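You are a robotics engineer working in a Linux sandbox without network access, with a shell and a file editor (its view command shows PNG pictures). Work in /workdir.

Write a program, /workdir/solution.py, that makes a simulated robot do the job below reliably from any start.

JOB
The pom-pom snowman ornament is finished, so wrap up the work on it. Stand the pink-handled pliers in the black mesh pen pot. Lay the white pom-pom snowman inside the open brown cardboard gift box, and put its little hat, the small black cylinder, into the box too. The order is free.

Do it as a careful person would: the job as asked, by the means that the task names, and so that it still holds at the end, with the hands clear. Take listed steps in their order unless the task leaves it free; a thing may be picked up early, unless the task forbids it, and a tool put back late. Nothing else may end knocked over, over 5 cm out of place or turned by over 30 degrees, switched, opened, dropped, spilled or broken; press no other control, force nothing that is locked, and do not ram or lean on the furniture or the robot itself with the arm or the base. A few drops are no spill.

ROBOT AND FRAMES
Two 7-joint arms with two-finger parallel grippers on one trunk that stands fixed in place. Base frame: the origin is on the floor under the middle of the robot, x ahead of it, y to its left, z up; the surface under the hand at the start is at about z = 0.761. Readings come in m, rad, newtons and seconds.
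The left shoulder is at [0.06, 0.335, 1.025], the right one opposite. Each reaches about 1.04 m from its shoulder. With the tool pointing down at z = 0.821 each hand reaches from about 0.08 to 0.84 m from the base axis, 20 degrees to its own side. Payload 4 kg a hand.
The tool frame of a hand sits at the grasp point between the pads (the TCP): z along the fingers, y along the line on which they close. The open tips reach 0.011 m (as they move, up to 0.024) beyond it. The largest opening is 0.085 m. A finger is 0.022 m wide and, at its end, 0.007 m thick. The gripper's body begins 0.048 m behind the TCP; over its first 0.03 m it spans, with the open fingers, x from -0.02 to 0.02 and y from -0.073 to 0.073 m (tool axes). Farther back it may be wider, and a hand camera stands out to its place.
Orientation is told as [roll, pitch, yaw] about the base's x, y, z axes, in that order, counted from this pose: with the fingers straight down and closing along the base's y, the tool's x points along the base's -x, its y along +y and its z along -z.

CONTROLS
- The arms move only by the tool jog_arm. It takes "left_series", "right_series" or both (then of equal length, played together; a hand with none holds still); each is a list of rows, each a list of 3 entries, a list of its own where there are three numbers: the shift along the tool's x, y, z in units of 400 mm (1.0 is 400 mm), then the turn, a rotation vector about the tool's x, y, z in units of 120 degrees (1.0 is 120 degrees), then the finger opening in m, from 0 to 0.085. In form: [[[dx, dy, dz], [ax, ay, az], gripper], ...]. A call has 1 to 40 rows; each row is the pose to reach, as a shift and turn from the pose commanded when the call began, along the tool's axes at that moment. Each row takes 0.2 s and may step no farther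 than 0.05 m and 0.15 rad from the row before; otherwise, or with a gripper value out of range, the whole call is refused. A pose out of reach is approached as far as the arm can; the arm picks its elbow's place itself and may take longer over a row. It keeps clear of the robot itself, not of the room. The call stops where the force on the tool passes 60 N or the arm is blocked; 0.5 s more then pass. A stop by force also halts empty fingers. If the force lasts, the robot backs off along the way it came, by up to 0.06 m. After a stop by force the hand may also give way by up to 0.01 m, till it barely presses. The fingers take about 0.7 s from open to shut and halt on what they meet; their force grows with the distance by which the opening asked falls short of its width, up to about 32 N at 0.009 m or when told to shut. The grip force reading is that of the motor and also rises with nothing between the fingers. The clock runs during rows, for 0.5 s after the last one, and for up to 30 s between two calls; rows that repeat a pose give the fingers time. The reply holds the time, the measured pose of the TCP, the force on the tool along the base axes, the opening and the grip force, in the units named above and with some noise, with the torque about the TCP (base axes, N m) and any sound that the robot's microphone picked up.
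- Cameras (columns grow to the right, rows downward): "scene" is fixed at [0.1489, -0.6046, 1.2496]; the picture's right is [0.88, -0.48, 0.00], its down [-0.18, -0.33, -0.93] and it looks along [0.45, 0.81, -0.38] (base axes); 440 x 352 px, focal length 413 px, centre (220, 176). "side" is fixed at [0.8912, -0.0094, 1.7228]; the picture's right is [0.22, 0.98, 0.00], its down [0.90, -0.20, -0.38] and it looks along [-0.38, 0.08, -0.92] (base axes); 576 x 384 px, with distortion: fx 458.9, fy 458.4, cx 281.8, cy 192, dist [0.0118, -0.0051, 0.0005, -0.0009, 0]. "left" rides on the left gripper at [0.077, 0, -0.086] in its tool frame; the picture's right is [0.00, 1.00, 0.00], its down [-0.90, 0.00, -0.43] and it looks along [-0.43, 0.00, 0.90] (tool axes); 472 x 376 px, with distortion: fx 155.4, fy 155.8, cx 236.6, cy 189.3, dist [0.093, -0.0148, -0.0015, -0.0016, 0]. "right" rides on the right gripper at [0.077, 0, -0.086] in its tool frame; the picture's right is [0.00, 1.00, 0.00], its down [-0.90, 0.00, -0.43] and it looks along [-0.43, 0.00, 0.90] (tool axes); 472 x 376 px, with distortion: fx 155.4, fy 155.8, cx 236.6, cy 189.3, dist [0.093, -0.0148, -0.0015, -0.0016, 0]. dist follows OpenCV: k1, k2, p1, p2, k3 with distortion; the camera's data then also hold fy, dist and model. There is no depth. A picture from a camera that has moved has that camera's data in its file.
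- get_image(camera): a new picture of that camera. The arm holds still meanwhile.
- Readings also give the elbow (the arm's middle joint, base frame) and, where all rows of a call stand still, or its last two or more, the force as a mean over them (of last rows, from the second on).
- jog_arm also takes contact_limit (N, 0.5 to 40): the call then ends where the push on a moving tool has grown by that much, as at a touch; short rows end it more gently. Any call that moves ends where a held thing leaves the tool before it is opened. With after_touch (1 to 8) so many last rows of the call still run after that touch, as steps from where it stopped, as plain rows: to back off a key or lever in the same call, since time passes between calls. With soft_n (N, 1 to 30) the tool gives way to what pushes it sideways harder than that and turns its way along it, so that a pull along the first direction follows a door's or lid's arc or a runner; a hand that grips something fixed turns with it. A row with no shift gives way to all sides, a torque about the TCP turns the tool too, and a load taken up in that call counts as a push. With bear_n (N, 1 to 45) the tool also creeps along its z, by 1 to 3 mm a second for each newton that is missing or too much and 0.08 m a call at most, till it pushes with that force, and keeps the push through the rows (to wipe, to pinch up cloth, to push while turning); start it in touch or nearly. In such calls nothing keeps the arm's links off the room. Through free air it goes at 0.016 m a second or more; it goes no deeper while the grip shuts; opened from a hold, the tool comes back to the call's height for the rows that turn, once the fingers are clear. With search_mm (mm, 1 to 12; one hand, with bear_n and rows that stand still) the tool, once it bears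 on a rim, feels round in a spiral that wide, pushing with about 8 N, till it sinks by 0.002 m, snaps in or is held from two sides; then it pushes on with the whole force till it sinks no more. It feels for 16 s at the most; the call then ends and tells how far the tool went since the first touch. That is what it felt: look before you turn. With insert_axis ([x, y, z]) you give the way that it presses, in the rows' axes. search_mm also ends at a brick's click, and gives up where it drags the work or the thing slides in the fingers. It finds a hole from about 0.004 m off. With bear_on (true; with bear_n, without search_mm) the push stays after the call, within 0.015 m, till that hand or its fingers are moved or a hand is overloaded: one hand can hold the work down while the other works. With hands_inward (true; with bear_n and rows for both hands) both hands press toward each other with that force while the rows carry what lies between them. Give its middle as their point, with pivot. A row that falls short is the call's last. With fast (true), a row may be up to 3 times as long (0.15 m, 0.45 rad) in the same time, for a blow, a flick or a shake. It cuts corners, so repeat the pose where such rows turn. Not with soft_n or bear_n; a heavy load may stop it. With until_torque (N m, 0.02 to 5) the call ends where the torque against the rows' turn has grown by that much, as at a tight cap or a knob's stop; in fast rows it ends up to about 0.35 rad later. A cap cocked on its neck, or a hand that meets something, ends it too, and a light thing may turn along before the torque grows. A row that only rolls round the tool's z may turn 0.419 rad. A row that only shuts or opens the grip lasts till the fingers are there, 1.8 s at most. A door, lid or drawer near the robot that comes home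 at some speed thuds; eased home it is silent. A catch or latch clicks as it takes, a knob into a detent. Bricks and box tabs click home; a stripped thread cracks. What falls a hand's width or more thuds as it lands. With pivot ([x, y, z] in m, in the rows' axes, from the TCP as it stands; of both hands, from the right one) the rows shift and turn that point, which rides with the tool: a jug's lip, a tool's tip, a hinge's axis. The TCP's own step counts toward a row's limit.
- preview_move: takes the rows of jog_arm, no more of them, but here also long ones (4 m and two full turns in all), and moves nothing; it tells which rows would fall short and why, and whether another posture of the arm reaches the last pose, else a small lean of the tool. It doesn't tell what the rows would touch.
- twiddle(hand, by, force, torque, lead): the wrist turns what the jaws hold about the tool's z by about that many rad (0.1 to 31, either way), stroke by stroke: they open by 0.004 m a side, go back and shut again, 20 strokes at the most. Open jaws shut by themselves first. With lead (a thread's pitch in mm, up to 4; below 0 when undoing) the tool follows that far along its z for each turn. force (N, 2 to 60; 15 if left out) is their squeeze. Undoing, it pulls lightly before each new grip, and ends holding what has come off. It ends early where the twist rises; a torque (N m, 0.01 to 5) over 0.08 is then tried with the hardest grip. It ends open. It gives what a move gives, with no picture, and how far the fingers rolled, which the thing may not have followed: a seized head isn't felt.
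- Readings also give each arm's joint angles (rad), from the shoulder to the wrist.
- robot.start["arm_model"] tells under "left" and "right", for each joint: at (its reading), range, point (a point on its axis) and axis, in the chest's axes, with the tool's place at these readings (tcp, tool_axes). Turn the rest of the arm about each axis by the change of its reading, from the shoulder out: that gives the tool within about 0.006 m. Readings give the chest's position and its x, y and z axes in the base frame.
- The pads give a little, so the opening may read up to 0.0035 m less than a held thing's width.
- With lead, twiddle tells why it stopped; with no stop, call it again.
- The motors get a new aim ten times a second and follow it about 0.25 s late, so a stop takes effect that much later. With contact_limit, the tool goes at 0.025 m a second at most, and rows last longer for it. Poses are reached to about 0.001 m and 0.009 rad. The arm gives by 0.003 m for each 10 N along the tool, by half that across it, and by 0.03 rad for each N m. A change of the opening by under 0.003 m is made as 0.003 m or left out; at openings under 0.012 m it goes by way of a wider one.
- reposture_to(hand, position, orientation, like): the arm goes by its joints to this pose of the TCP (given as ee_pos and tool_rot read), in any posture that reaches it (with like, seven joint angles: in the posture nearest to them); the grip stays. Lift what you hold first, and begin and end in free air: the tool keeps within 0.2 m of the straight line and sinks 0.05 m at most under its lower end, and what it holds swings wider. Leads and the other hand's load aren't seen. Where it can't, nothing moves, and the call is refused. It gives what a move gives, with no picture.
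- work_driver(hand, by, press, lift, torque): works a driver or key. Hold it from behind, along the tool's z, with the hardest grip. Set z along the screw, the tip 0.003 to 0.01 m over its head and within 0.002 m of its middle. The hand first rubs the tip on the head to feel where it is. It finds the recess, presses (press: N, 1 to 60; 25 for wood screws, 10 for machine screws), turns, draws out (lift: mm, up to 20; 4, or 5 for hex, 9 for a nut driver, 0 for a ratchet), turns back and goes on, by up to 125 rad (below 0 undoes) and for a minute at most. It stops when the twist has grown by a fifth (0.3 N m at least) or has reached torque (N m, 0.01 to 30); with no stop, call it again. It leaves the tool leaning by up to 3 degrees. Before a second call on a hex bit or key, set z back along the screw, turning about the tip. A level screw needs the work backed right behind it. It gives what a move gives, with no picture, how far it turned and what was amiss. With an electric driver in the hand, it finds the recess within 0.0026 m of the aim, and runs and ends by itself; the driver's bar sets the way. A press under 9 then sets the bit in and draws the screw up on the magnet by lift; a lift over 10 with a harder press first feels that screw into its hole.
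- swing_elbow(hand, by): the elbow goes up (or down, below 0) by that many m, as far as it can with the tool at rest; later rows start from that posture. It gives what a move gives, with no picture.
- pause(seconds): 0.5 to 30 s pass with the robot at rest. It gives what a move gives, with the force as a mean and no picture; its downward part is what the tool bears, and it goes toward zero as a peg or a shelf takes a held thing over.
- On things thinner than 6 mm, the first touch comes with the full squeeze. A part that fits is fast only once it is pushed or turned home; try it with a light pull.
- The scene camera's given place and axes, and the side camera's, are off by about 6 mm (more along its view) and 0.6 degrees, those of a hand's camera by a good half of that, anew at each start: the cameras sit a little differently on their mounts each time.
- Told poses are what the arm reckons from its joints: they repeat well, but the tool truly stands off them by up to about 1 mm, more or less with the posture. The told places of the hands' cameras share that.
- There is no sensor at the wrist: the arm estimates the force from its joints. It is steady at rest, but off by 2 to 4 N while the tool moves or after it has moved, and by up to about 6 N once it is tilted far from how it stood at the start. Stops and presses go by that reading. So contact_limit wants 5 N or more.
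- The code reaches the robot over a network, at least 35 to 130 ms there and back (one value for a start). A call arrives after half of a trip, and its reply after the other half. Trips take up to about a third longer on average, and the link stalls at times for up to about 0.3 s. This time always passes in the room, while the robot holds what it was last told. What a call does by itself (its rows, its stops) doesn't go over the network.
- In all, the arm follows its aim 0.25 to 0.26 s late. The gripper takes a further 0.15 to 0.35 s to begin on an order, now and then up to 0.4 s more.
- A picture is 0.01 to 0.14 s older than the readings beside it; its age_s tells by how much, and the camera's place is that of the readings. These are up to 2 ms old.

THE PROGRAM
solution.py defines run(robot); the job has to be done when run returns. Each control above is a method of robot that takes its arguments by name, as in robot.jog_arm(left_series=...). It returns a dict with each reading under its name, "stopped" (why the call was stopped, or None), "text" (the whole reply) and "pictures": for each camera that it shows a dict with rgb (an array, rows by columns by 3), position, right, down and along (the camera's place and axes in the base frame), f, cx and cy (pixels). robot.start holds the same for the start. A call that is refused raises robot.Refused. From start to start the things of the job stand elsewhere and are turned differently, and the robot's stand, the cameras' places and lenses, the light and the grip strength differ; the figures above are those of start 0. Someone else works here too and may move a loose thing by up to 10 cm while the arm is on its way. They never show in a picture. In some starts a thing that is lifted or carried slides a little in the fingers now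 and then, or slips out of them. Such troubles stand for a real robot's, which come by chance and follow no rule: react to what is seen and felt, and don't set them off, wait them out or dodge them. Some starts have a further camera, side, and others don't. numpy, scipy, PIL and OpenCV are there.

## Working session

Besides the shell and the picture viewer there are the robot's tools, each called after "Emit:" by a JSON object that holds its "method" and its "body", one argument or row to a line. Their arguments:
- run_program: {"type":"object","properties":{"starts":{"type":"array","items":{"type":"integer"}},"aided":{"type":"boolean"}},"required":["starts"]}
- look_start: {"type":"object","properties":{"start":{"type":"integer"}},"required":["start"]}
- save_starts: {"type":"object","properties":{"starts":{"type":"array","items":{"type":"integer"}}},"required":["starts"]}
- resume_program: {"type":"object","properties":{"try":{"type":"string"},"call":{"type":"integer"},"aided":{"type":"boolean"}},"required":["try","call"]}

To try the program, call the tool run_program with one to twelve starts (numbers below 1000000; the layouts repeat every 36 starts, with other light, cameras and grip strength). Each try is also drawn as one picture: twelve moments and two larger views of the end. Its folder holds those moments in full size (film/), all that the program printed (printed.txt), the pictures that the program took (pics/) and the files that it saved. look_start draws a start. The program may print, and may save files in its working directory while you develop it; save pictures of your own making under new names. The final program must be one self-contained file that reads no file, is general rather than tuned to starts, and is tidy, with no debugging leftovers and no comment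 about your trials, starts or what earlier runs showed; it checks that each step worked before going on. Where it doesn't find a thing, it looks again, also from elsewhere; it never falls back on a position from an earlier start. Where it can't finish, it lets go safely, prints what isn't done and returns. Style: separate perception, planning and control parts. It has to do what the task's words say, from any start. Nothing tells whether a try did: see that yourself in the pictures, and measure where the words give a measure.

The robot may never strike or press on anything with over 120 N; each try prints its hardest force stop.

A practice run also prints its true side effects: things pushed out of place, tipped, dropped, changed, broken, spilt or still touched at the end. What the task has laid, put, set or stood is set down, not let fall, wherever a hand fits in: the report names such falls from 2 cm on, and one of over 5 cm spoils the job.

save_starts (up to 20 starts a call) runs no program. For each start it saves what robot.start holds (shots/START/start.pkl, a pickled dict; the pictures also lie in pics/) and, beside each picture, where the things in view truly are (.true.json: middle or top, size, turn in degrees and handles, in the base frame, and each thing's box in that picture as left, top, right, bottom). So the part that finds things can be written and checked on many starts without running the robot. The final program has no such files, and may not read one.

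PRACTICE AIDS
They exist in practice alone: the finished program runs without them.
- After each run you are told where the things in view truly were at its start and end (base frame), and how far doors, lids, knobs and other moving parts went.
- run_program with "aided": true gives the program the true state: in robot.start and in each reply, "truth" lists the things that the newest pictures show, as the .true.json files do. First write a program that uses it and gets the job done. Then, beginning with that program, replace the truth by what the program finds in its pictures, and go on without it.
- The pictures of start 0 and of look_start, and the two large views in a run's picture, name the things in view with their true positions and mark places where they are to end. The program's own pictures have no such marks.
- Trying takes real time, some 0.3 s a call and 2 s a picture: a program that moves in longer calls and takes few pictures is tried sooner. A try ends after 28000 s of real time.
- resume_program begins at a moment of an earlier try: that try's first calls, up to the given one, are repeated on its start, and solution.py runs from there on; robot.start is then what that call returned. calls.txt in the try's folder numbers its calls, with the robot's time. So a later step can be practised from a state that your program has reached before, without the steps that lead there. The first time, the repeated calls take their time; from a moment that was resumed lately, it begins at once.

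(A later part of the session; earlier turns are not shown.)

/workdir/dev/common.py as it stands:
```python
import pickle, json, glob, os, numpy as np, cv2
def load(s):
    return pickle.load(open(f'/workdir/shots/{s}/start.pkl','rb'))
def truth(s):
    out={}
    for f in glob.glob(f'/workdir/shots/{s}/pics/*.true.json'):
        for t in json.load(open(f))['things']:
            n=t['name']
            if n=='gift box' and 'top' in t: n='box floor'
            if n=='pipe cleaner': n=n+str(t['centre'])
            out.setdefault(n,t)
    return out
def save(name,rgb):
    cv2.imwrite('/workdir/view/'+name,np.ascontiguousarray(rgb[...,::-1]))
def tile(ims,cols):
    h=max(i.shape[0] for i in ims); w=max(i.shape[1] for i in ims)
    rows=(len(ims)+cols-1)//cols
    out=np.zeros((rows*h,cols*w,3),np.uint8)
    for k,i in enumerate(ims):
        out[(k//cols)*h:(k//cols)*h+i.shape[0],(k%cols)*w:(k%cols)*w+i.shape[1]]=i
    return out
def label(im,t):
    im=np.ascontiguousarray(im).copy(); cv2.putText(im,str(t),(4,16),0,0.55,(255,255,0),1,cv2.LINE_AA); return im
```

View /workdir/view/side0.png

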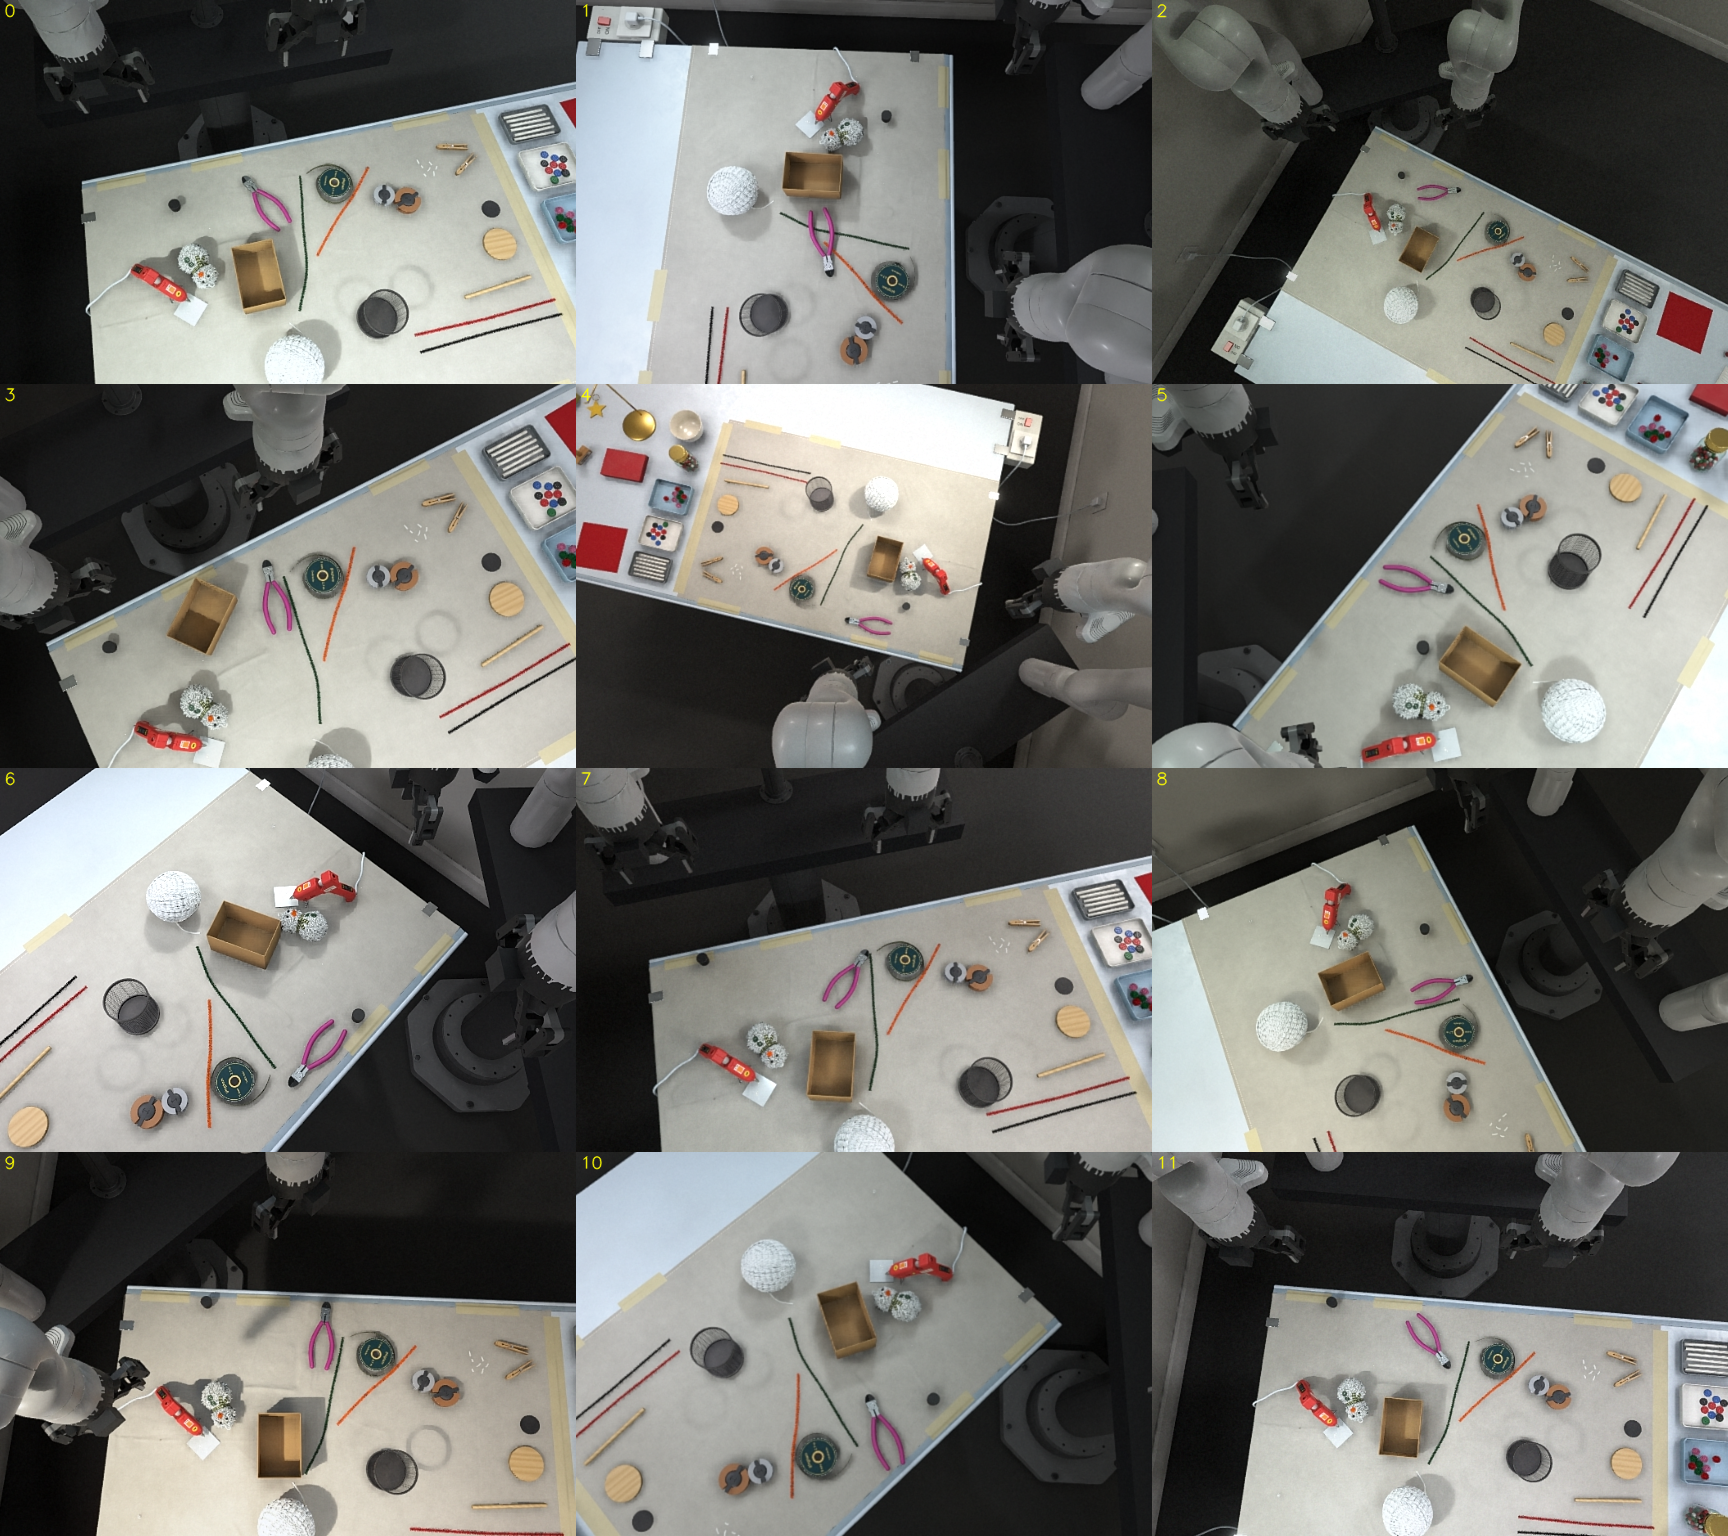

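View /workdir/view/side1.png

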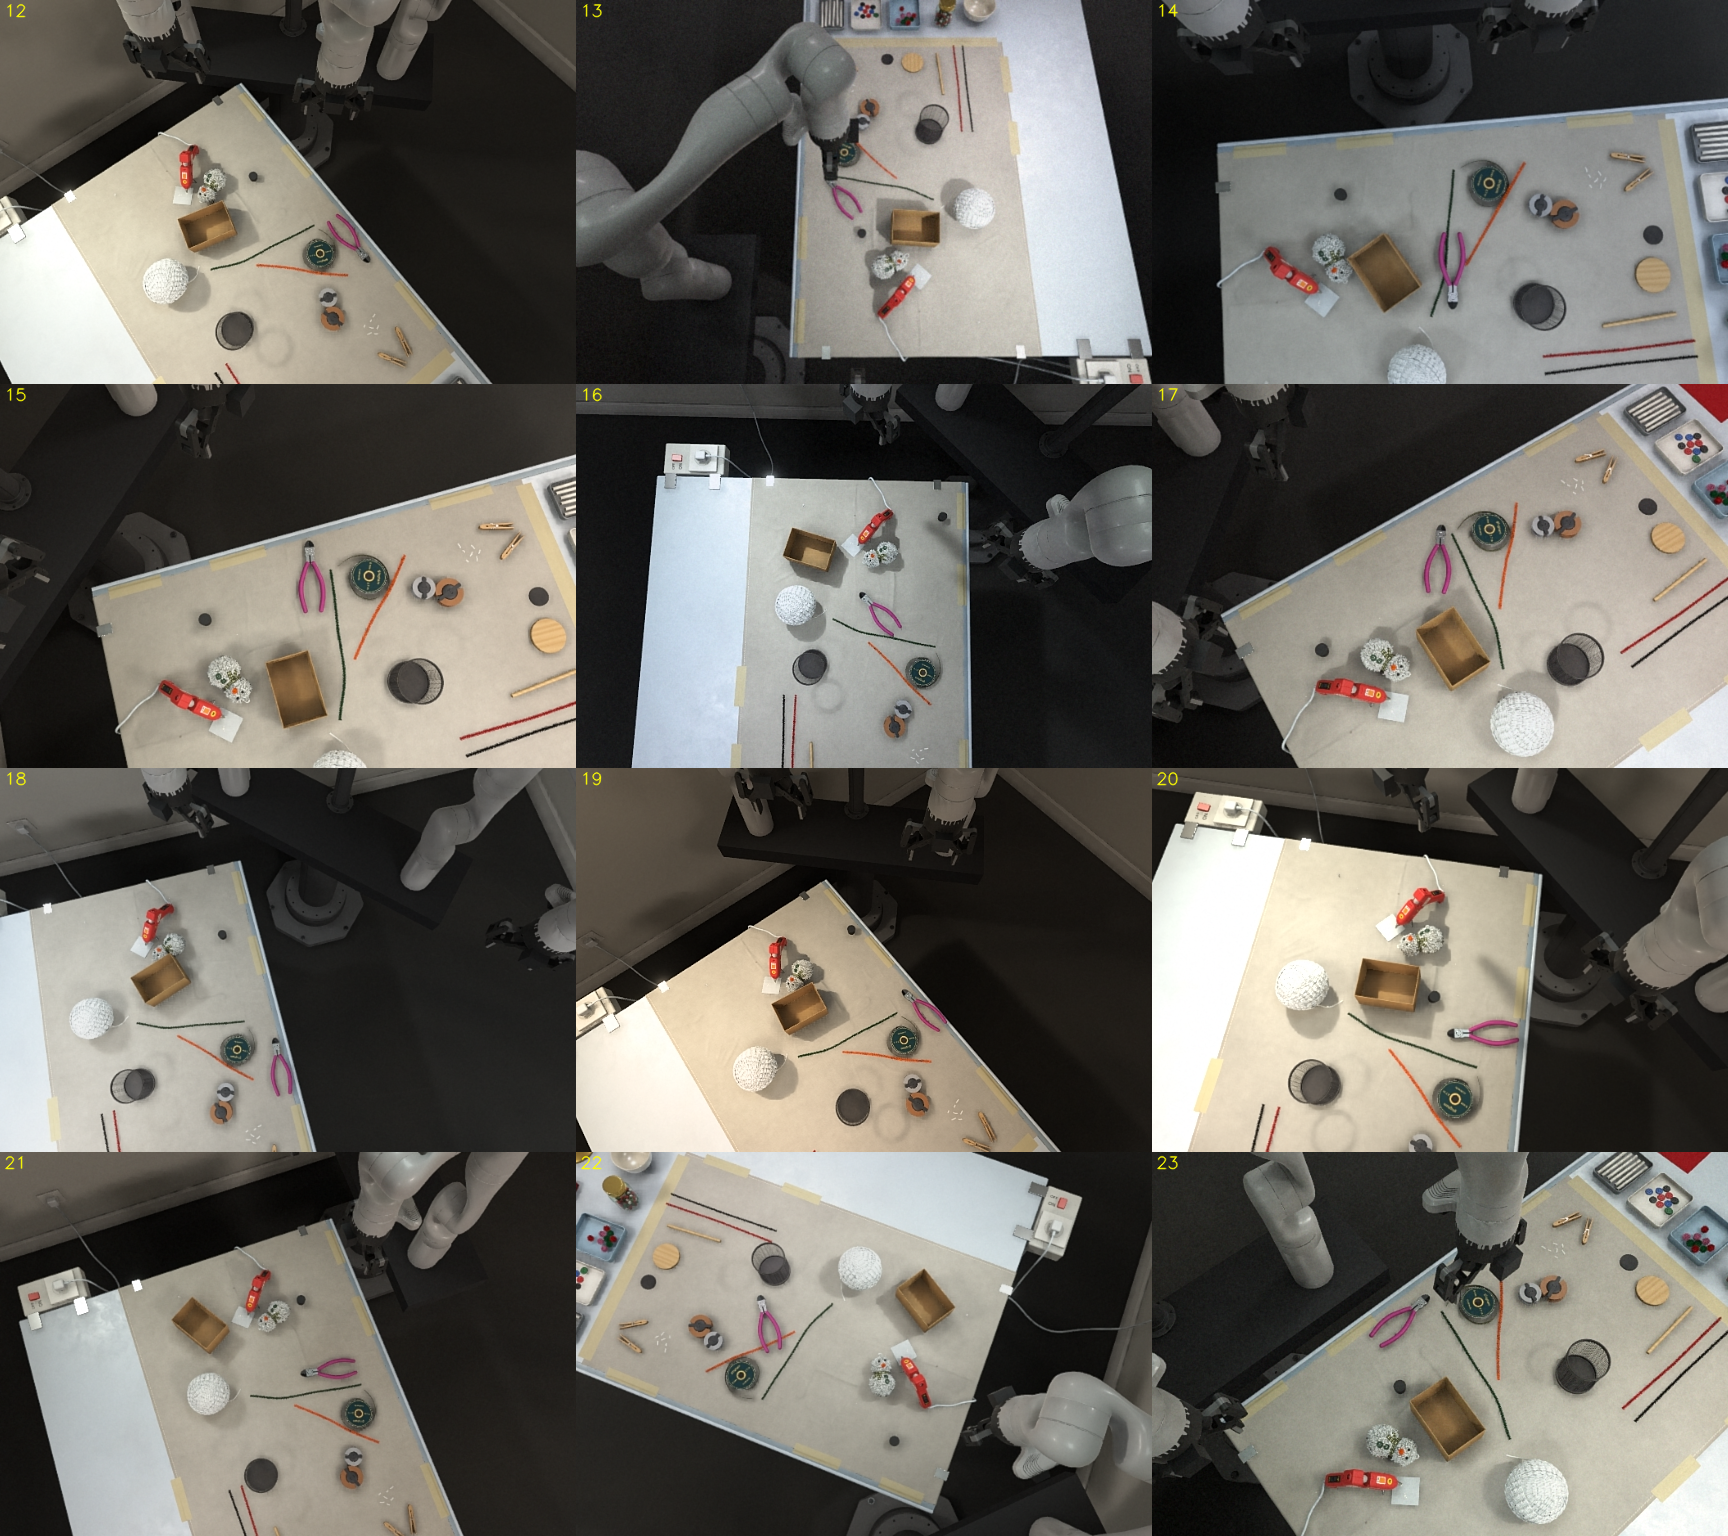

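View /workdir/view/side2.png

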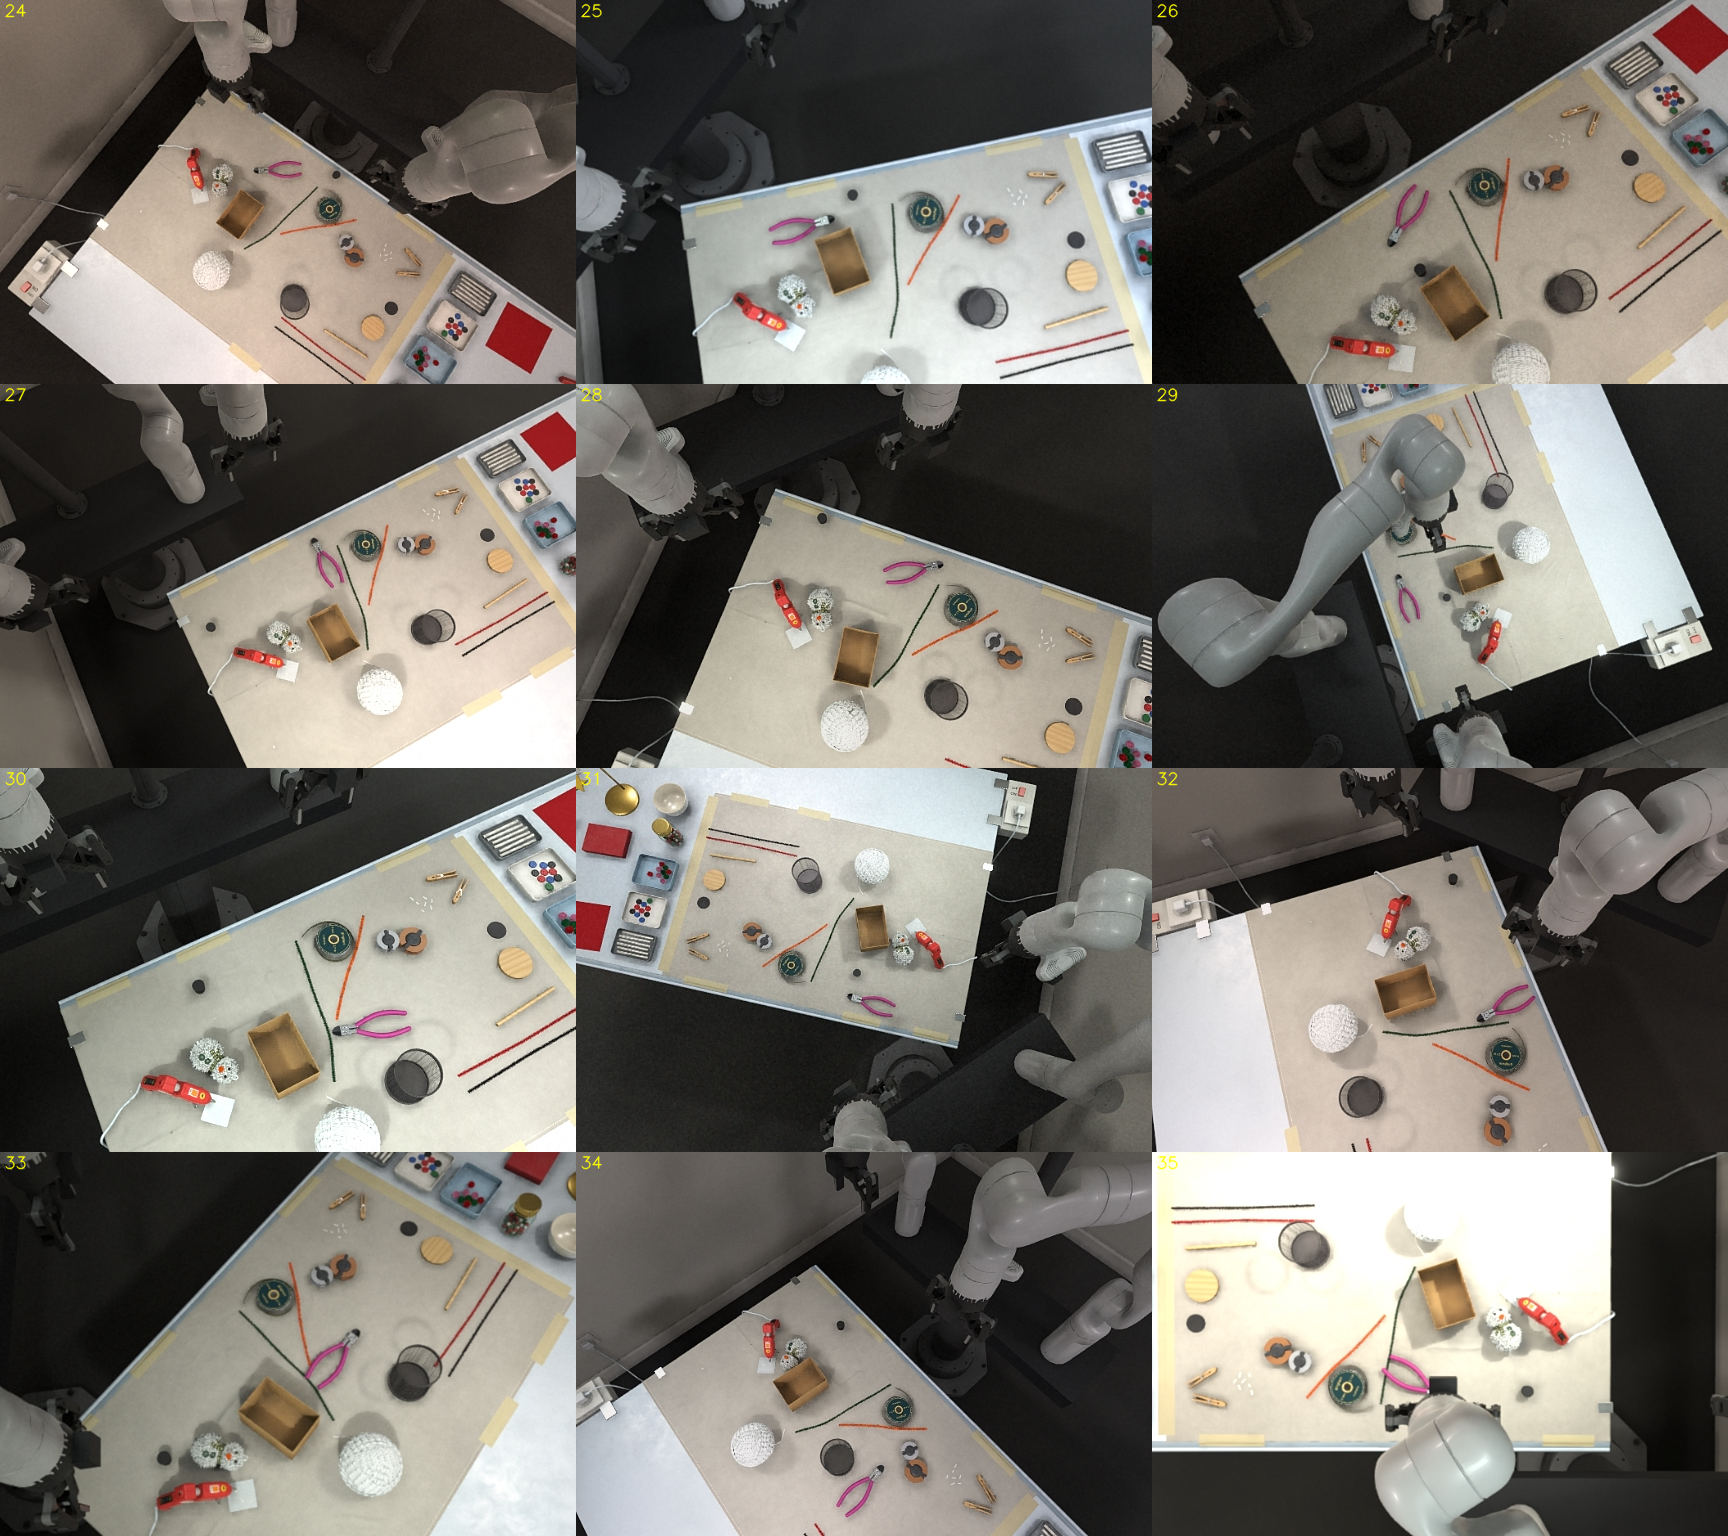

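View /workdir/view/scene0.png

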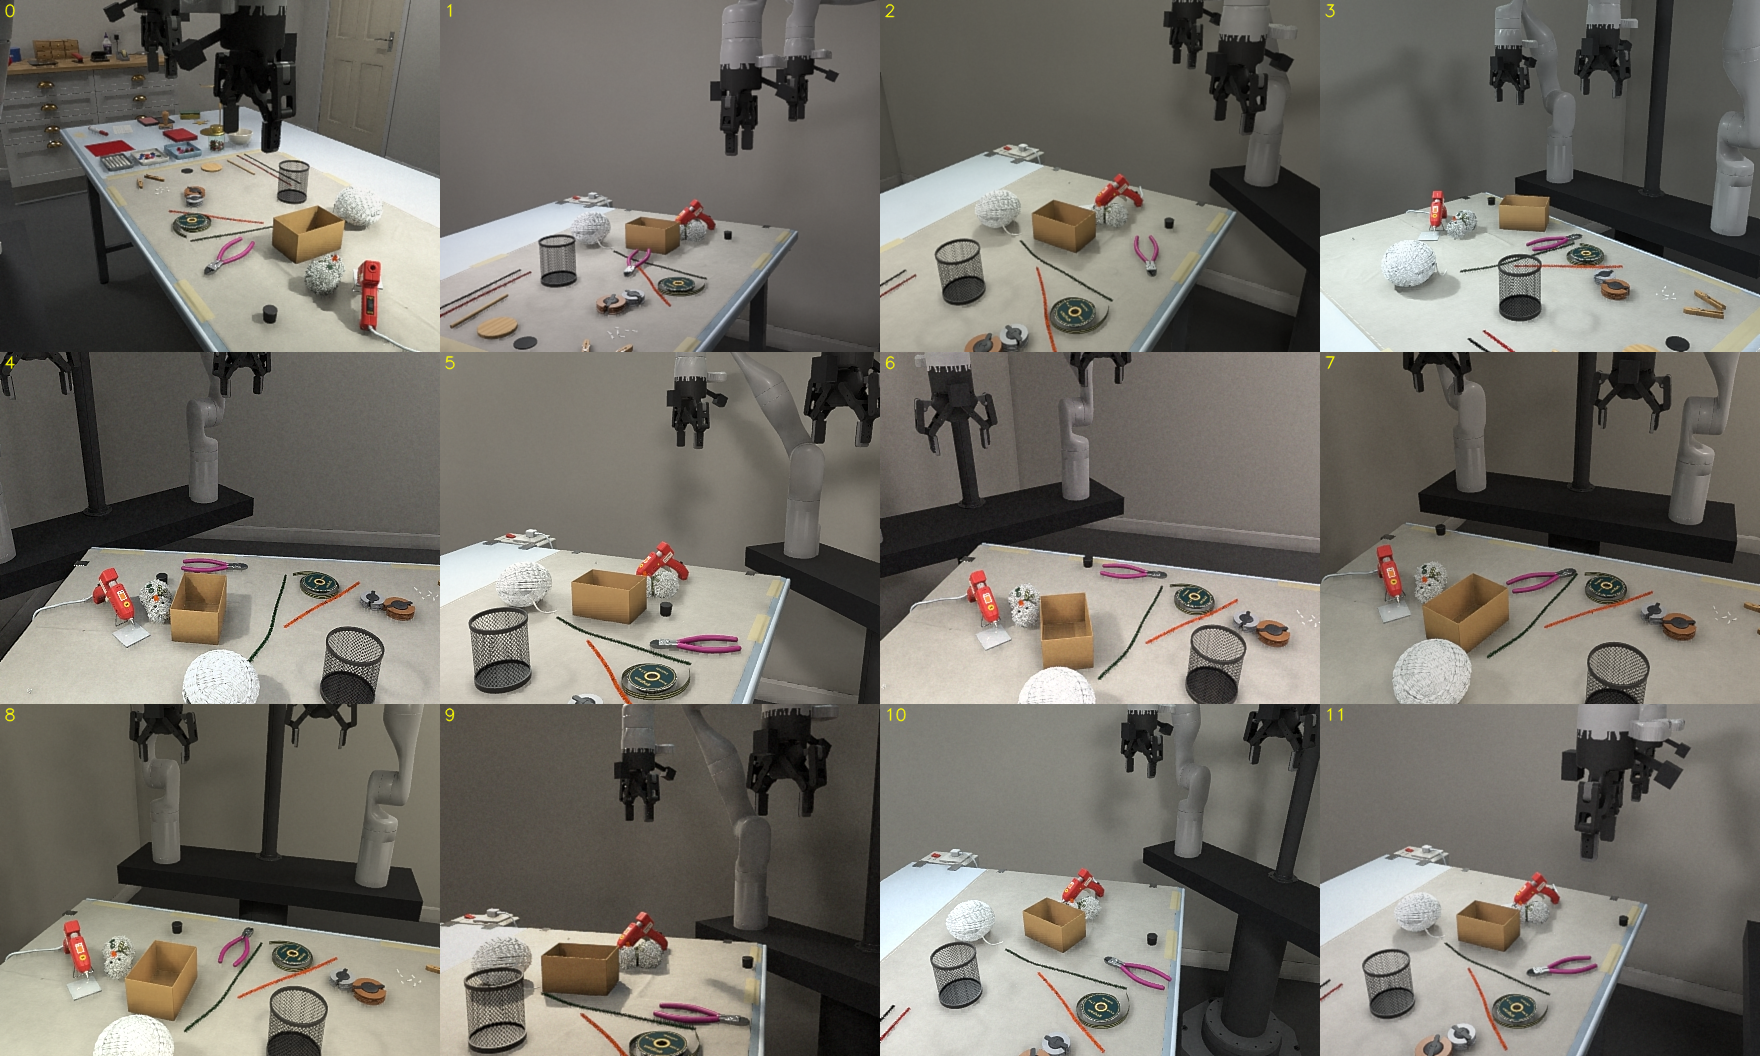

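```bash
cd /workdir; cat > dev/base.py <<'E'
import numpy as np, cv2, time, pickle
from scipy.spatial.transform import Rotation as Rot
R0=np.diag([-1.,1.,-1.])
def rot_of(rpy): return Rot.from_euler('xyz',rpy).as_matrix()@R0
def rpy_of(R): return Rot.from_matrix(R@R0).as_euler('xyz')
class Bot:
    def __init__(s,robot):
        s.r=robot; s.last=robot.start; s.grip={'left':0.085,'right':0.085}; s.log=[]
    def pose(s,h): return np.array(s.last[h+'_ee_pos']),rot_of(s.last[h+'_tool_rot'])
    def rows(s,h,p,R,grip,step=0.04,turn=0.12):
        p0,R0_=s.pose(h)
        d=R0_.T@(np.array(p)-p0); a=Rot.from_matrix(R0_.T@R).as_rotvec()
        n=int(max(1,np.ceil(np.linalg.norm(d)/step),np.ceil(np.linalg.norm(a)/turn)))
        return [[list(d*k/n/0.4),list(a*k/n/np.radians(120)),grip] for k in range(1,n+1)]
    def move(s,h,p=None,R=None,grip=None,step=0.04,turn=0.12,hold=0,**kw):
        p0,Rc=s.pose(h)
        if p is None: p=p0
        if R is None: R=Rc
        if grip is not None: s.grip[h]=grip
        rows=s.rows(h,p,R,s.grip[h],step,turn); rows+= [rows[-1]]*hold
        t=time.time(); s.last=s.r.jog_arm(**{h+'_series':rows},**kw)
        p1,R1=s.pose(h)
        print('move',h,np.round(p,3),'err',np.round((p1-p)*1000,1),round(np.degrees(Rot.from_matrix(R1.T@R).magnitude()),2),'stop',s.last['stopped'],'pics',list(s.last.get('pictures',{})),'t',s.last['t'],'real %.1f'%(time.time()-t),'q',s.last[h+'_joint angles'],'F',s.last[h+'_ft_force'],'w',s.last[h+'_grip_width'],s.last[h+'_grasp_force'])
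        return s.last
    def snap(s,cam,tag=''):
        t=time.time(); r=s.r.get_image(camera=cam)
        s.log.append(dict(tag=tag,cam=cam,pic=r['pictures'][cam],state={k:v for k,v in s.last.items() if k!='pictures'},truth=r.get('truth')))
        print('snap',cam,tag,'real %.1f'%(time.time()-t))
        return r
    def dump(s): pickle.dump(s.log,open('log.pkl','wb'))
def down(yaw,pitch=0,roll=0):
    return Rot.from_euler('z',yaw,degrees=True).as_matrix()@Rot.from_euler('xy',[roll,pitch],degrees=True).as_matrix()@R0
E
cat dev/base.py > solution.py; cat >> solution.py <<'E'
def run(robot):
    b=Bot(robot)
    r=b.move('right',[0.5,-0.18,1.0]); print(r.keys()); print(r['text'])
    r=b.snap('right','a'); print(r.keys()); print(r['text'])
    pv=robot.preview_move(right_series=[[[-2,0,0],[0,0,0],0.085]]); print(pv)
    pv=robot.preview_move(right_series=[[[-0.1,0,0],[0,0,0],0.085]]); print(pv)
    # gripper profile: right camera looks at left gripper
    b.move('left',[0.55,0.12,0.90],down(90))
    b.move('right',[0.55,-0.06,0.95],down(90,-40))
    for g in (0.085,0.05,0.028,0.0):
        b.move('left',grip=g,hold=5); b.snap('right','prof%g'%g)
    b.move('left',[0.45,0.35,1.1],down(0),grip=0.085)
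    b.move('right',[0.55,-0.06,0.98],down(0))
    for name,(x,y),z in [('pliers',(0.525,0.04),0.83),('hat',(0.489,-0.158),0.83),('snow',(0.635,-0.128),0.88),('box',(0.69,-0.01),0.88)]:
        p,_=b.pose('right'); b.move('right',[p[0],p[1],0.92])
        b.move('right',[x+0.04,y,0.92],down(0,10))
        b.move('right',[x+0.04,y,z]); b.snap('right',name)
    b.move('right',[0.5,-0.3,1.0],down(0))
    b.move('left',[0.78,0.2,0.93],down(0,-25)); b.snap('left','pot')
    b.move('left',[0.6,0.2,1.0],down(0))
    b.dump()
E
```

```text
(no output)
```

Emit:
{"method": "run_program", "body": {
  "starts": [0],
  "aided": true
}}

```text
start 0: the program ran to its end; ended at 51 s after 36 calls; force stops 0; side effects: none; picture: runs/003_start0/film.png
truly, at the start (base frame, m): cutting pliers middle [0.525, 0.028, 0.766], turned -154.0 degrees; pen pot middle [0.819, 0.206, 0.81], turned 174.0 degrees; pom-pom snowman middle [0.635, -0.128, 0.784]; gift box top [0.69, -0.01, 0.765], turned 0.0 degrees; toy hat crown middle [0.489, -0.158, 0.772], turned -150.0 degrees; gift box middle [0.69, -0.01, 0.796], turned 0.0 degrees; glue gun middle [0.656, -0.208, 0.81], turned 48.0 degrees; glue gun trigger middle [0.646, -0.219, 0.791], turned to -0.0 degrees (shut 0.0, open 16.0); checked ribbon middle [0.507, 0.197, 0.766], its own corners [[0.498, 0.223, 0.763], [0.475, 0.145, 0.761], [0.476, 0.145, 0.77], [0.498, 0.223, 0.772]], 36% lying open; ribbon spool middle [0.514, 0.2, 0.767], turned -24.0 degrees; pliers handle middle [0.515, 0.046, 0.766], turned to -0.0 degrees (shut 0.0, open 38.0); pipe cleaner middle [0.579, 0.205, 0.763]; grey second winding arch middle [0.563, 0.287, 0.769], turned to 0.0 degrees (shut 0.0, open 120.0); pom-pom maker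 middle [0.569, 0.3, 0.771], turned -15.0 degrees; pipe cleaner middle [0.626, 0.1, 0.763]; grey first winding arch middle [0.574, 0.312, 0.769], turned to -0.0 degrees (shut 0.0, open 120.0)
truly, at the end (base frame, m): cutting pliers middle [0.525, 0.028, 0.766], turned -154.0 degrees; pen pot middle [0.819, 0.206, 0.81], turned 174.0 degrees; pom-pom snowman middle [0.635, -0.128, 0.784]; gift box top [0.69, -0.01, 0.765], turned 0.0 degrees; toy hat crown middle [0.489, -0.158, 0.772], turned -150.0 degrees; gift box middle [0.69, -0.01, 0.796], turned 0.0 degrees; pipe cleaner middle [0.579, 0.205, 0.763]; ribbon spool middle [0.514, 0.2, 0.767], turned -24.0 degrees; grey second winding arch middle [0.563, 0.287, 0.769], turned to 0.0 degrees (shut 0.0, open 120.0); pom-pom maker middle [0.569, 0.3, 0.771], turned -15.0 degrees; checked ribbon middle [0.507, 0.197, 0.766], its own corners [[0.498, 0.223, 0.763], [0.475, 0.145, 0.761], [0.476, 0.145, 0.77], [0.498, 0.223, 0.772]], 36% lying open; grey first winding arch middle [0.574, 0.312, 0.769], turned to -0.0 degrees (shut 0.0, open 120.0); pipe cleaner middle [0.626, 0.1, 0.763]; glue gun middle [0.656, -0.208, 0.81], turned 48.0 degrees; pom-pom maker middle [0.592, 0.347, 0.771], turned -70.0 degrees; brown second winding arch middle [0.576, 0.343, 0.769], turned to -0.0 degrees (shut 0.0, open 120.0)
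truly, parts that move: glue gun trigger turns from 0 (shut) to 16 (open) degrees: -0 at the start, -0 to -0 on the way, -0 at the end; pliers handle turns from 0 (shut) to 38 (open) degrees: -0 at the start, -0 to -0 on the way, -0 at the end; grey second winding arch turns from 0 (shut) to 120 (open) degrees: 0 at the start, 0 to 0 on the way, 0 at the end; grey first winding arch turns from 0 (shut) to 120 (open) degrees: -0 at the start, -0 to -0 on the way, -0 at the end; wire stand turns from 0 (shut) to 100 (open) degrees: -0 at the start, -0 to -0 on the way, -0 at the end; brown second winding arch turns from 0 (shut) to 120 (open) degrees: -0 at the start, -0 to -0 on the way, -0 at the end; heat switch slides from 0 (shut) to 5 (open) mm: -0 at the start, -0 to -0 on the way, -0 at the end; brown first winding arch turns from 0 (shut) to 120 (open) degrees: 0 at the start, 0 to 0 on the way, 0 at the end
1.487, 0.602, 1.173, 1.869, 2.155] F [-1.6, -0.1, -0.1] w 0.0853 0.0
move right [0.565 0.04  0.83 ] err [-0.6  0.6 -0.1] 0.11 stop None pics [] t 28.8 real 3.2 q [0.267, 1.388, -1.473, 0.77, 1.213, 1.719, 2.084] F [0.3, -0.1, 1.5] w 0.0853 0.0
snap right pliers real 1.2
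move right [0.564 0.041 0.92 ] err [-0.6  0.  -0.4] 0.11 stop None pics [] t 30.1 real 1.8 q [0.325, 1.271, -1.496, 0.618, 1.178, 1.866, 2.143] F [-1.6, -1.4, -0.4] w 0.0853 0.1
move right [ 0.529 -0.158  0.92 ] err [1.2 0.6 0.6] 0.21 stop None pics [] t 32.6 real 3.1 q [-0.232, 1.182, -1.55, 1.278, 1.035, 1.749, 2.059] F [-1.5, -1.2, -0.1] w 0.0853 0.1
move right [ 0.529 -0.158  0.83 ] err [ 0.1 -1.2 -0.5] 0.0 stop None pics [] t 34.5 real 3.1 q [-0.255, 1.306, -1.48, 1.393, 1.136, 1.609, 2.018] F [-0.6, -1.4, 1.3] w 0.0853 0.0
snap right hat real 1.1
move right [ 0.529 -0.159  0.92 ] err [-0.6  0.5  0.2] 0.47 stop None pics [] t 36.5 real 2.5 q [-0.239, 1.18, -1.552, 1.29, 1.035, 1.745, 2.061] F [-1.4, -1.1, -0.5] w 0.0853 0.0
move right [ 0.675 -0.128  0.92 ] err [-0.1 -0.9  1. ] 0.25 stop None pics [] t 39.0 real 3.1 q [0.178, 1.283, -1.377, 0.291, 1.22, 1.946, 2.642] F [-1.7, -0.4, -0.4] w 0.0853 0.0
move right [ 0.675 -0.128  0.88 ] err [ 0.4 -0.2 -0.9] 0.11 stop None pics [] t 40.1 real 2.2 q [0.122, 1.325, -1.372, 0.431, 1.196, 1.861, 2.569] F [-1.0, 0.7, 0.4] w 0.0853 0.2
snap right snow real 1.1
move right [ 0.675 -0.128  0.92 ] err [0.2 0.2 0.8] 0.15 stop None pics [] t 41.2 real 1.2 q [0.183, 1.279, -1.344, 0.281, 1.19, 1.943, 2.649] F [-0.3, 0.5, -0.4] w 0.0853 0.1
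move right [ 0.73 -0.01  0.92] err [ -49.5 -104.1   -0.4] 0.25 stop None pics [] t 42.2 real 1.8 q [0.314, 1.311, -1.295, 0.019, 1.23, 1.99, 2.786] F [-1.3, -1.2, 0.8] w 0.0853 0.1
move right [ 0.73 -0.01  0.88] err [ -48.8 -100.4   38. ] 0.31 stop None pics [] t 43.3 real 1.6 q [0.318, 1.312, -1.295, 0.019, 1.229, 1.981, 2.78] F [-0.5, -1.2, 0.1] w 0.0853 0.1
snap right box real 1.2
move right [ 0.5 -0.3  1. ] err [ 0.3 -0.5 -0.2] 0.13 stop None pics [] t 46.2 real 3.0 q [-0.677, 0.967, -1.691, 1.546, 0.967, 1.681, 2.203] F [-0.3, -0.8, 0.0] w 0.0853 0.0
move left [0.78 0.2  0.93] err [ 0.   0.  -2.1] 0.75 stop None pics [] t 49.0 real 3.9 q [0.021, 0.871, -0.443, 1.059, 0.565, 0.902, 2.613] F [-3.0, -0.4, -0.8] w 0.0853 0.0
snap left pot real 1.1
move left [0.6 0.2 1. ] err [-0.4  0.9 -0.8] 0.73 stop None pics [] t 50.7 real 2.5 q [-0.045, 0.679, -0.567, 1.136, 0.353, 1.407, 2.674] F [0.4, -0.2, -0.6] w 0.0853 0.1
```

```bash
cd /workdir/runs/003_start0; ls . pics film; head -75 printed.txt | cut -c1-420; head -5 calls.txt
```

```text
.:
calls.txt
film
film.png
log.pkl
pics
printed.txt
solution.py

film:
00_0s.png
01_9s.png
02_9s.png
03_15s.png
04_21s.png
05_27s.png
06_27s.png
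07_33s.png
08_39s.png
09_46s.png
10_46s.png
11_51s.png

pics:
000_left.json
000_left.png
000_right.json
000_right.png
000_scene.json
000_scene.png
000_side.json
000_side.png
002_right.json
002_right.png
009_right.json
009_right.png
011_right.json
011_right.png
014_right.json
014_right.png
016_right.json
016_right.png
024_right.json
024_right.png
029_right.json
029_right.png
034_right.json
034_right.png
038_right.json
038_right.png
042_left.json
042_left.png
move right [ 0.5  -0.18  1.  ] err [ 0.2  0.  -0.2] 0.26 stop None pics [] t 1.4 real 2.2 q [-0.126, 0.51, -0.719, 1.468, 0.34, 1.293, 2.519] F [-1.7, 1.0, 0.3] w 0.0853 0.1
dict_keys(['stopped', 'text', 't', 'left_ee_pos', 'left_tool_rot', 'left_ft_force', 'left_torque', 'left_grip_width', 'left_grasp_force', 'left_joint angles', 'left_elbow', 'right_ee_pos', 'right_tool_rot', 'right_ft_force', 'right_torque', 'right_grip_width', 'right_grasp_force', 'right_joint angles', 'right_elbow', "right joints allow a turn about the tool's z of", 'chest position', 'chest axes', 'truth', 'pictures
t: 1.4
left_ee_pos: [0.4359, 0.1473, 1.1378]
left_tool_rot: [0.0, 0.0, 0.0]
left_ft_force: [0.1, -0.2, -0.1]
left_torque: [0.05, -0.02, 0.01]
left_grip_width: 0.0853
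left_grasp_force: 0.1
left_joint angles: [-0.002, 0.312, -0.665, 1.257, 0.192, 1.634, 2.515]
left_elbow: [0.1858, 0.337, 1.426]
right_ee_pos: [0.5002, -0.18, 0.9998]
right_tool_rot: [0.0, 0.004, 0.002]
right_ft_force: [-1.7, 1.0, 0.3]
right_torque: [0.27, -0.41, -0.07]
right_grip_width: 0.0853
right_grasp_force: 0.1
right_joint angles: [-0.126, 0.51, -0.719, 1.468, 0.34, 1.293, 2.519]
right_elbow: [0.259, -0.3618, 1.3938]
right joints allow a turn about the tool's z of: [6.283, -1.222]
chest position: [-0.0001, 0.0002, 1.0247]
chest axes: [[1.0, 0.0, 0.0], [0.0, 1.0, 0.0], [0.0, 0.0, 1.0]]
snap right a real 1.3
dict_keys(['stopped', 'text', 'taken', 'truth', 'pictures'])
taken
{'stopped': None, 'text': 'right hand would fall short: row 1 (row 1: joint 4 at its end (1 is at the shoulder); short by 0.578 m and 0.0 rad; no clear posture reaches the last pose from here)', 'right hand would fall short': 'row 1 (row 1: joint 4 at its end (1 is at the shoulder); short by 0.578 m and 0.0 rad; no clear posture reaches the last pose from here)', 'truth': [{'name': 'cutting pliers', 'centre': [0.525,
{'stopped': None, 'text': 'every row is in reach', 'every row is in reach': '', 'truth': [{'name': 'cutting pliers', 'centre': [0.525, 0.028, 0.766], 'size': [0.157, 0.04, 0.013], 'yaw': -154.0, 'tilt': 0, 'foot_top_z': [0.759, 0.773]}, {'name': 'pen pot', 'centre': [0.819, 0.206, 0.81], 'size': [0.08, 0.08, 0.098], 'yaw': 174.0, 'tilt': 0, 'foot_top_z': [0.761, 0.859]}, {'name': 'pom-pom snowman', 'centre': [0.635, 
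move left [0.55 0.12 0.9 ] err [-0.1 -0.6  0.4] 0.32 stop None pics [] t 5.0 real 5.7 q [0.267, 0.672, -0.236, 1.401, 0.164, 1.087, 1.035] F [0.5, -1.0, 0.4] w 0.0853 0.1
move right [ 0.55 -0.06  0.95] err [ -9.  -22.8  10. ] 18.07 stop None pics [] t 8.6 real 5.5 q [-0.291, 1.656, -2.339, 1.655, 1.553, 1.756, 3.061] F [-2.1, -0.9, 1.8] w 0.0853 0.1
move left [0.55 0.12 0.9 ] err [0. 0. 0.] 0.0 stop None pics [] t 10.3 real 2.8 q [0.267, 0.67, -0.237, 1.405, 0.166, 1.084, 1.038] F [0.6, -0.7, 0.2] w 0.0853 0.2
snap right prof0.085 real 1.5
move left [0.55 0.12 0.9 ] err [0. 0. 0.] 0.0 stop None pics [] t 12.6 real 3.1 q [0.267, 0.67, -0.237, 1.405, 0.166, 1.084, 1.038] F [0.6, -0.7, 0.2] w 0.0505 0.1
snap right prof0.05 real 1.1
move left [0.55 0.12 0.9 ] err [0. 0. 0.] 0.0 stop None pics [] t 14.8 real 3.6 q [0.267, 0.67, -0.237, 1.405, 0.166, 1.084, 1.038] F [0.6, -0.7, 0.2] w 0.0284 0.0
snap right prof0.028 real 1.6
move left [0.55 0.12 0.9 ] err [0. 0. 0.] 0.0 stop None pics [] t 17.3 real 3.6 q [0.267, 0.67, -0.237, 1.405, 0.166, 1.084, 1.038] F [0.6, -0.7, 0.2] w 0.0 23.2
snap right prof0 real 1.1
move left [0.45 0.35 1.1 ] err [ 0.3 -0.2  0.4] 0.24 stop None pics [] t 21.0 real 5.3 q [-0.525, 0.236, -0.614, 1.461, 0.136, 1.487, 3.058] F [-0.6, -0.9, 0.2] w 0.0853 0.0
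move right [ 0.55 -0.06  0.98] err [ 0.4 -0.2  0.1] 0.11 stop None pics [] t 23.9 real 4.7 q [-0.002, 1.11, -1.595, 1.124, 1.161, 1.785, 1.97] F [-0.3, 0.5, 0.1] w 0.0853 0.1
move right [ 0.55 -0.06  0.92] err [ 0.   0.6 -0.8] 0.17 stop None pics [] t 24.9 real 1.4 q [-0.031, 1.189, -1.56, 1.237, 1.204, 1.684, 1.918] F [-1.1, -0.9, 2.4] w 0.0853 0.1
move right [0.565 0.04  0.92 ] err [ 1.  -0.6  1.2] 0.57 stop None pics [] t 26.9 real 2.6 q [0.328, 1.267, -1.487, 0.602, 1.173, 1.869, 2.155] F [-1.6, -0.1, -0.1] w 0.0853 0.0
move right [0.565 0.04  0.83 ] err [-0.6  0.6 -0.1] 0.11 stop None pics [] t 28.8 real 3.2 q [0.267, 1.388, -1.473, 0.77, 1.213, 1.719, 2.084] F [0.3, -0.1, 1.5] w 0.0853 0.0
snap right pliers real 1.2
move right [0.564 0.041 0.92 ] err [-0.6  0.  -0.4] 0.11 stop None pics [] t 30.1 real 1.8 q [0.325, 1.271, -1.496, 0.618, 1.178, 1.866, 2.143] F [-1.6, -1.4, -0.4] w 0.0853 0.1
move right [ 0.529 -0.158  0.92 ] err [1.2 0.6 0.6] 0.21 stop None pics [] t 32.6 real 3.1 q [-0.232, 1.182, -1.55, 1.278, 1.035, 1.749, 2.059] F [-1.5, -1.2, -0.1] w 0.0853 0.1
move right [ 0.529 -0.158  0.83 ] err [ 0.1 -1.2 -0.5] 0.0 stop None pics [] t 34.5 real 3.1 q [-0.255, 1.306, -1.48, 1.393, 1.136, 1.609, 2.018] F [-0.6, -1.4, 1.3] w 0.0853 0.0
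snap right hat real 1.1
move right [ 0.529 -0.159  0.92 ] err [-0.6  0.5  0.2] 0.47 stop None pics [] t 36.5 real 2.5 q [-0.239, 1.18, -1.552, 1.29, 1.035, 1.745, 2.061] F [-1.4, -1.1, -0.5] w 0.0853 0.0
move right [ 0.675 -0.128  0.92 ] err [-0.1 -0.9  1. ] 0.25 stop None pics [] t 39.0 real 3.1 q [0.178, 1.283, -1.377, 0.291, 1.22, 1.946, 2.642] F [-1.7, -0.4, -0.4] w 0.0853 0.0
move right [ 0.675 -0.128  0.88 ] err [ 0.4 -0.2 -0.9] 0.11 stop None pics [] t 40.1 real 2.2 q [0.122, 1.325, -1.372, 0.431, 1.196, 1.861, 2.569] F [-1.0, 0.7, 0.4] w 0.0853 0.2
snap right snow real 1.1
move right [ 0.675 -0.128  0.92 ] err [0.2 0.2 0.8] 0.15 stop None pics [] t 41.2 real 1.2 q [0.183, 1.279, -1.344, 0.281, 1.19, 1.943, 2.649] F [-0.3, 0.5, -0.4] w 0.0853 0.1
move right [ 0.73 -0.01  0.92] err [ -49.5 -104.1   -0.4] 0.25 stop None pics [] t 42.2 real 1.8 q [0.314, 1.311, -1.295, 0.019, 1.23, 1.99, 2.786] F [-1.3, -1.2, 0.8] w 0.0853 0.1
move right [ 0.73 -0.01  0.88] err [ -48.8 -100.4   38. ] 0.31 stop None pics [] t 43.3 real 1.6 q [0.318, 1.312, -1.295, 0.019, 1.229, 1.981, 2.78] F [-0.5, -1.2, 0.1] w 0.0853 0.1
snap right box real 1.2
move right [ 0.5 -0.3  1. ] err [ 0.3 -0.5 -0.2] 0.13 stop None pics [] t 46.2 real 3.0 q [-0.677, 0.967, -1.691, 1.546, 0.967, 1.681, 2.203] F [-0.3, -0.8, 0.0] w 0.0853 0.0
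move left [0.78 0.2  0.93] err [ 0.   0.  -2.1] 0.75 stop None pics [] t 49.0 real 3.9 q [0.021, 0.871, -0.443, 1.059, 0.565, 0.902, 2.613] F [-3.0, -0.4, -0.8] w 0.0853 0.0
snap left pot real 1.1
move left [0.6 0.2 1. ] err [-0.4  0.9 -0.8] 0.73 stop None pics [] t 50.7 real 2.5 q [-0.045, 0.679, -0.567, 1.136, 0.353, 1.407, 2.674] F [0.4, -0.2, -0.6] w 0.0853 0.1
1 1.4 s jog_arm
2 1.4 s get_image
3 1.5 s preview_move
4 1.6 s preview_move
5 5.0 s jog_arm
```

```bash
cd /workdir/dev; python3 -c "
from common import *
L=pickle.load(open('../runs/003_start0/log.pkl','rb'))
save('a.png',tile([label(cv2.resize(l['pic']['rgb'],None,fx=1.3,fy=1.3,interpolation=cv2.INTER_CUBIC),l['tag']) for l in L[1:]],3))
"
```

```text
(no output)
```

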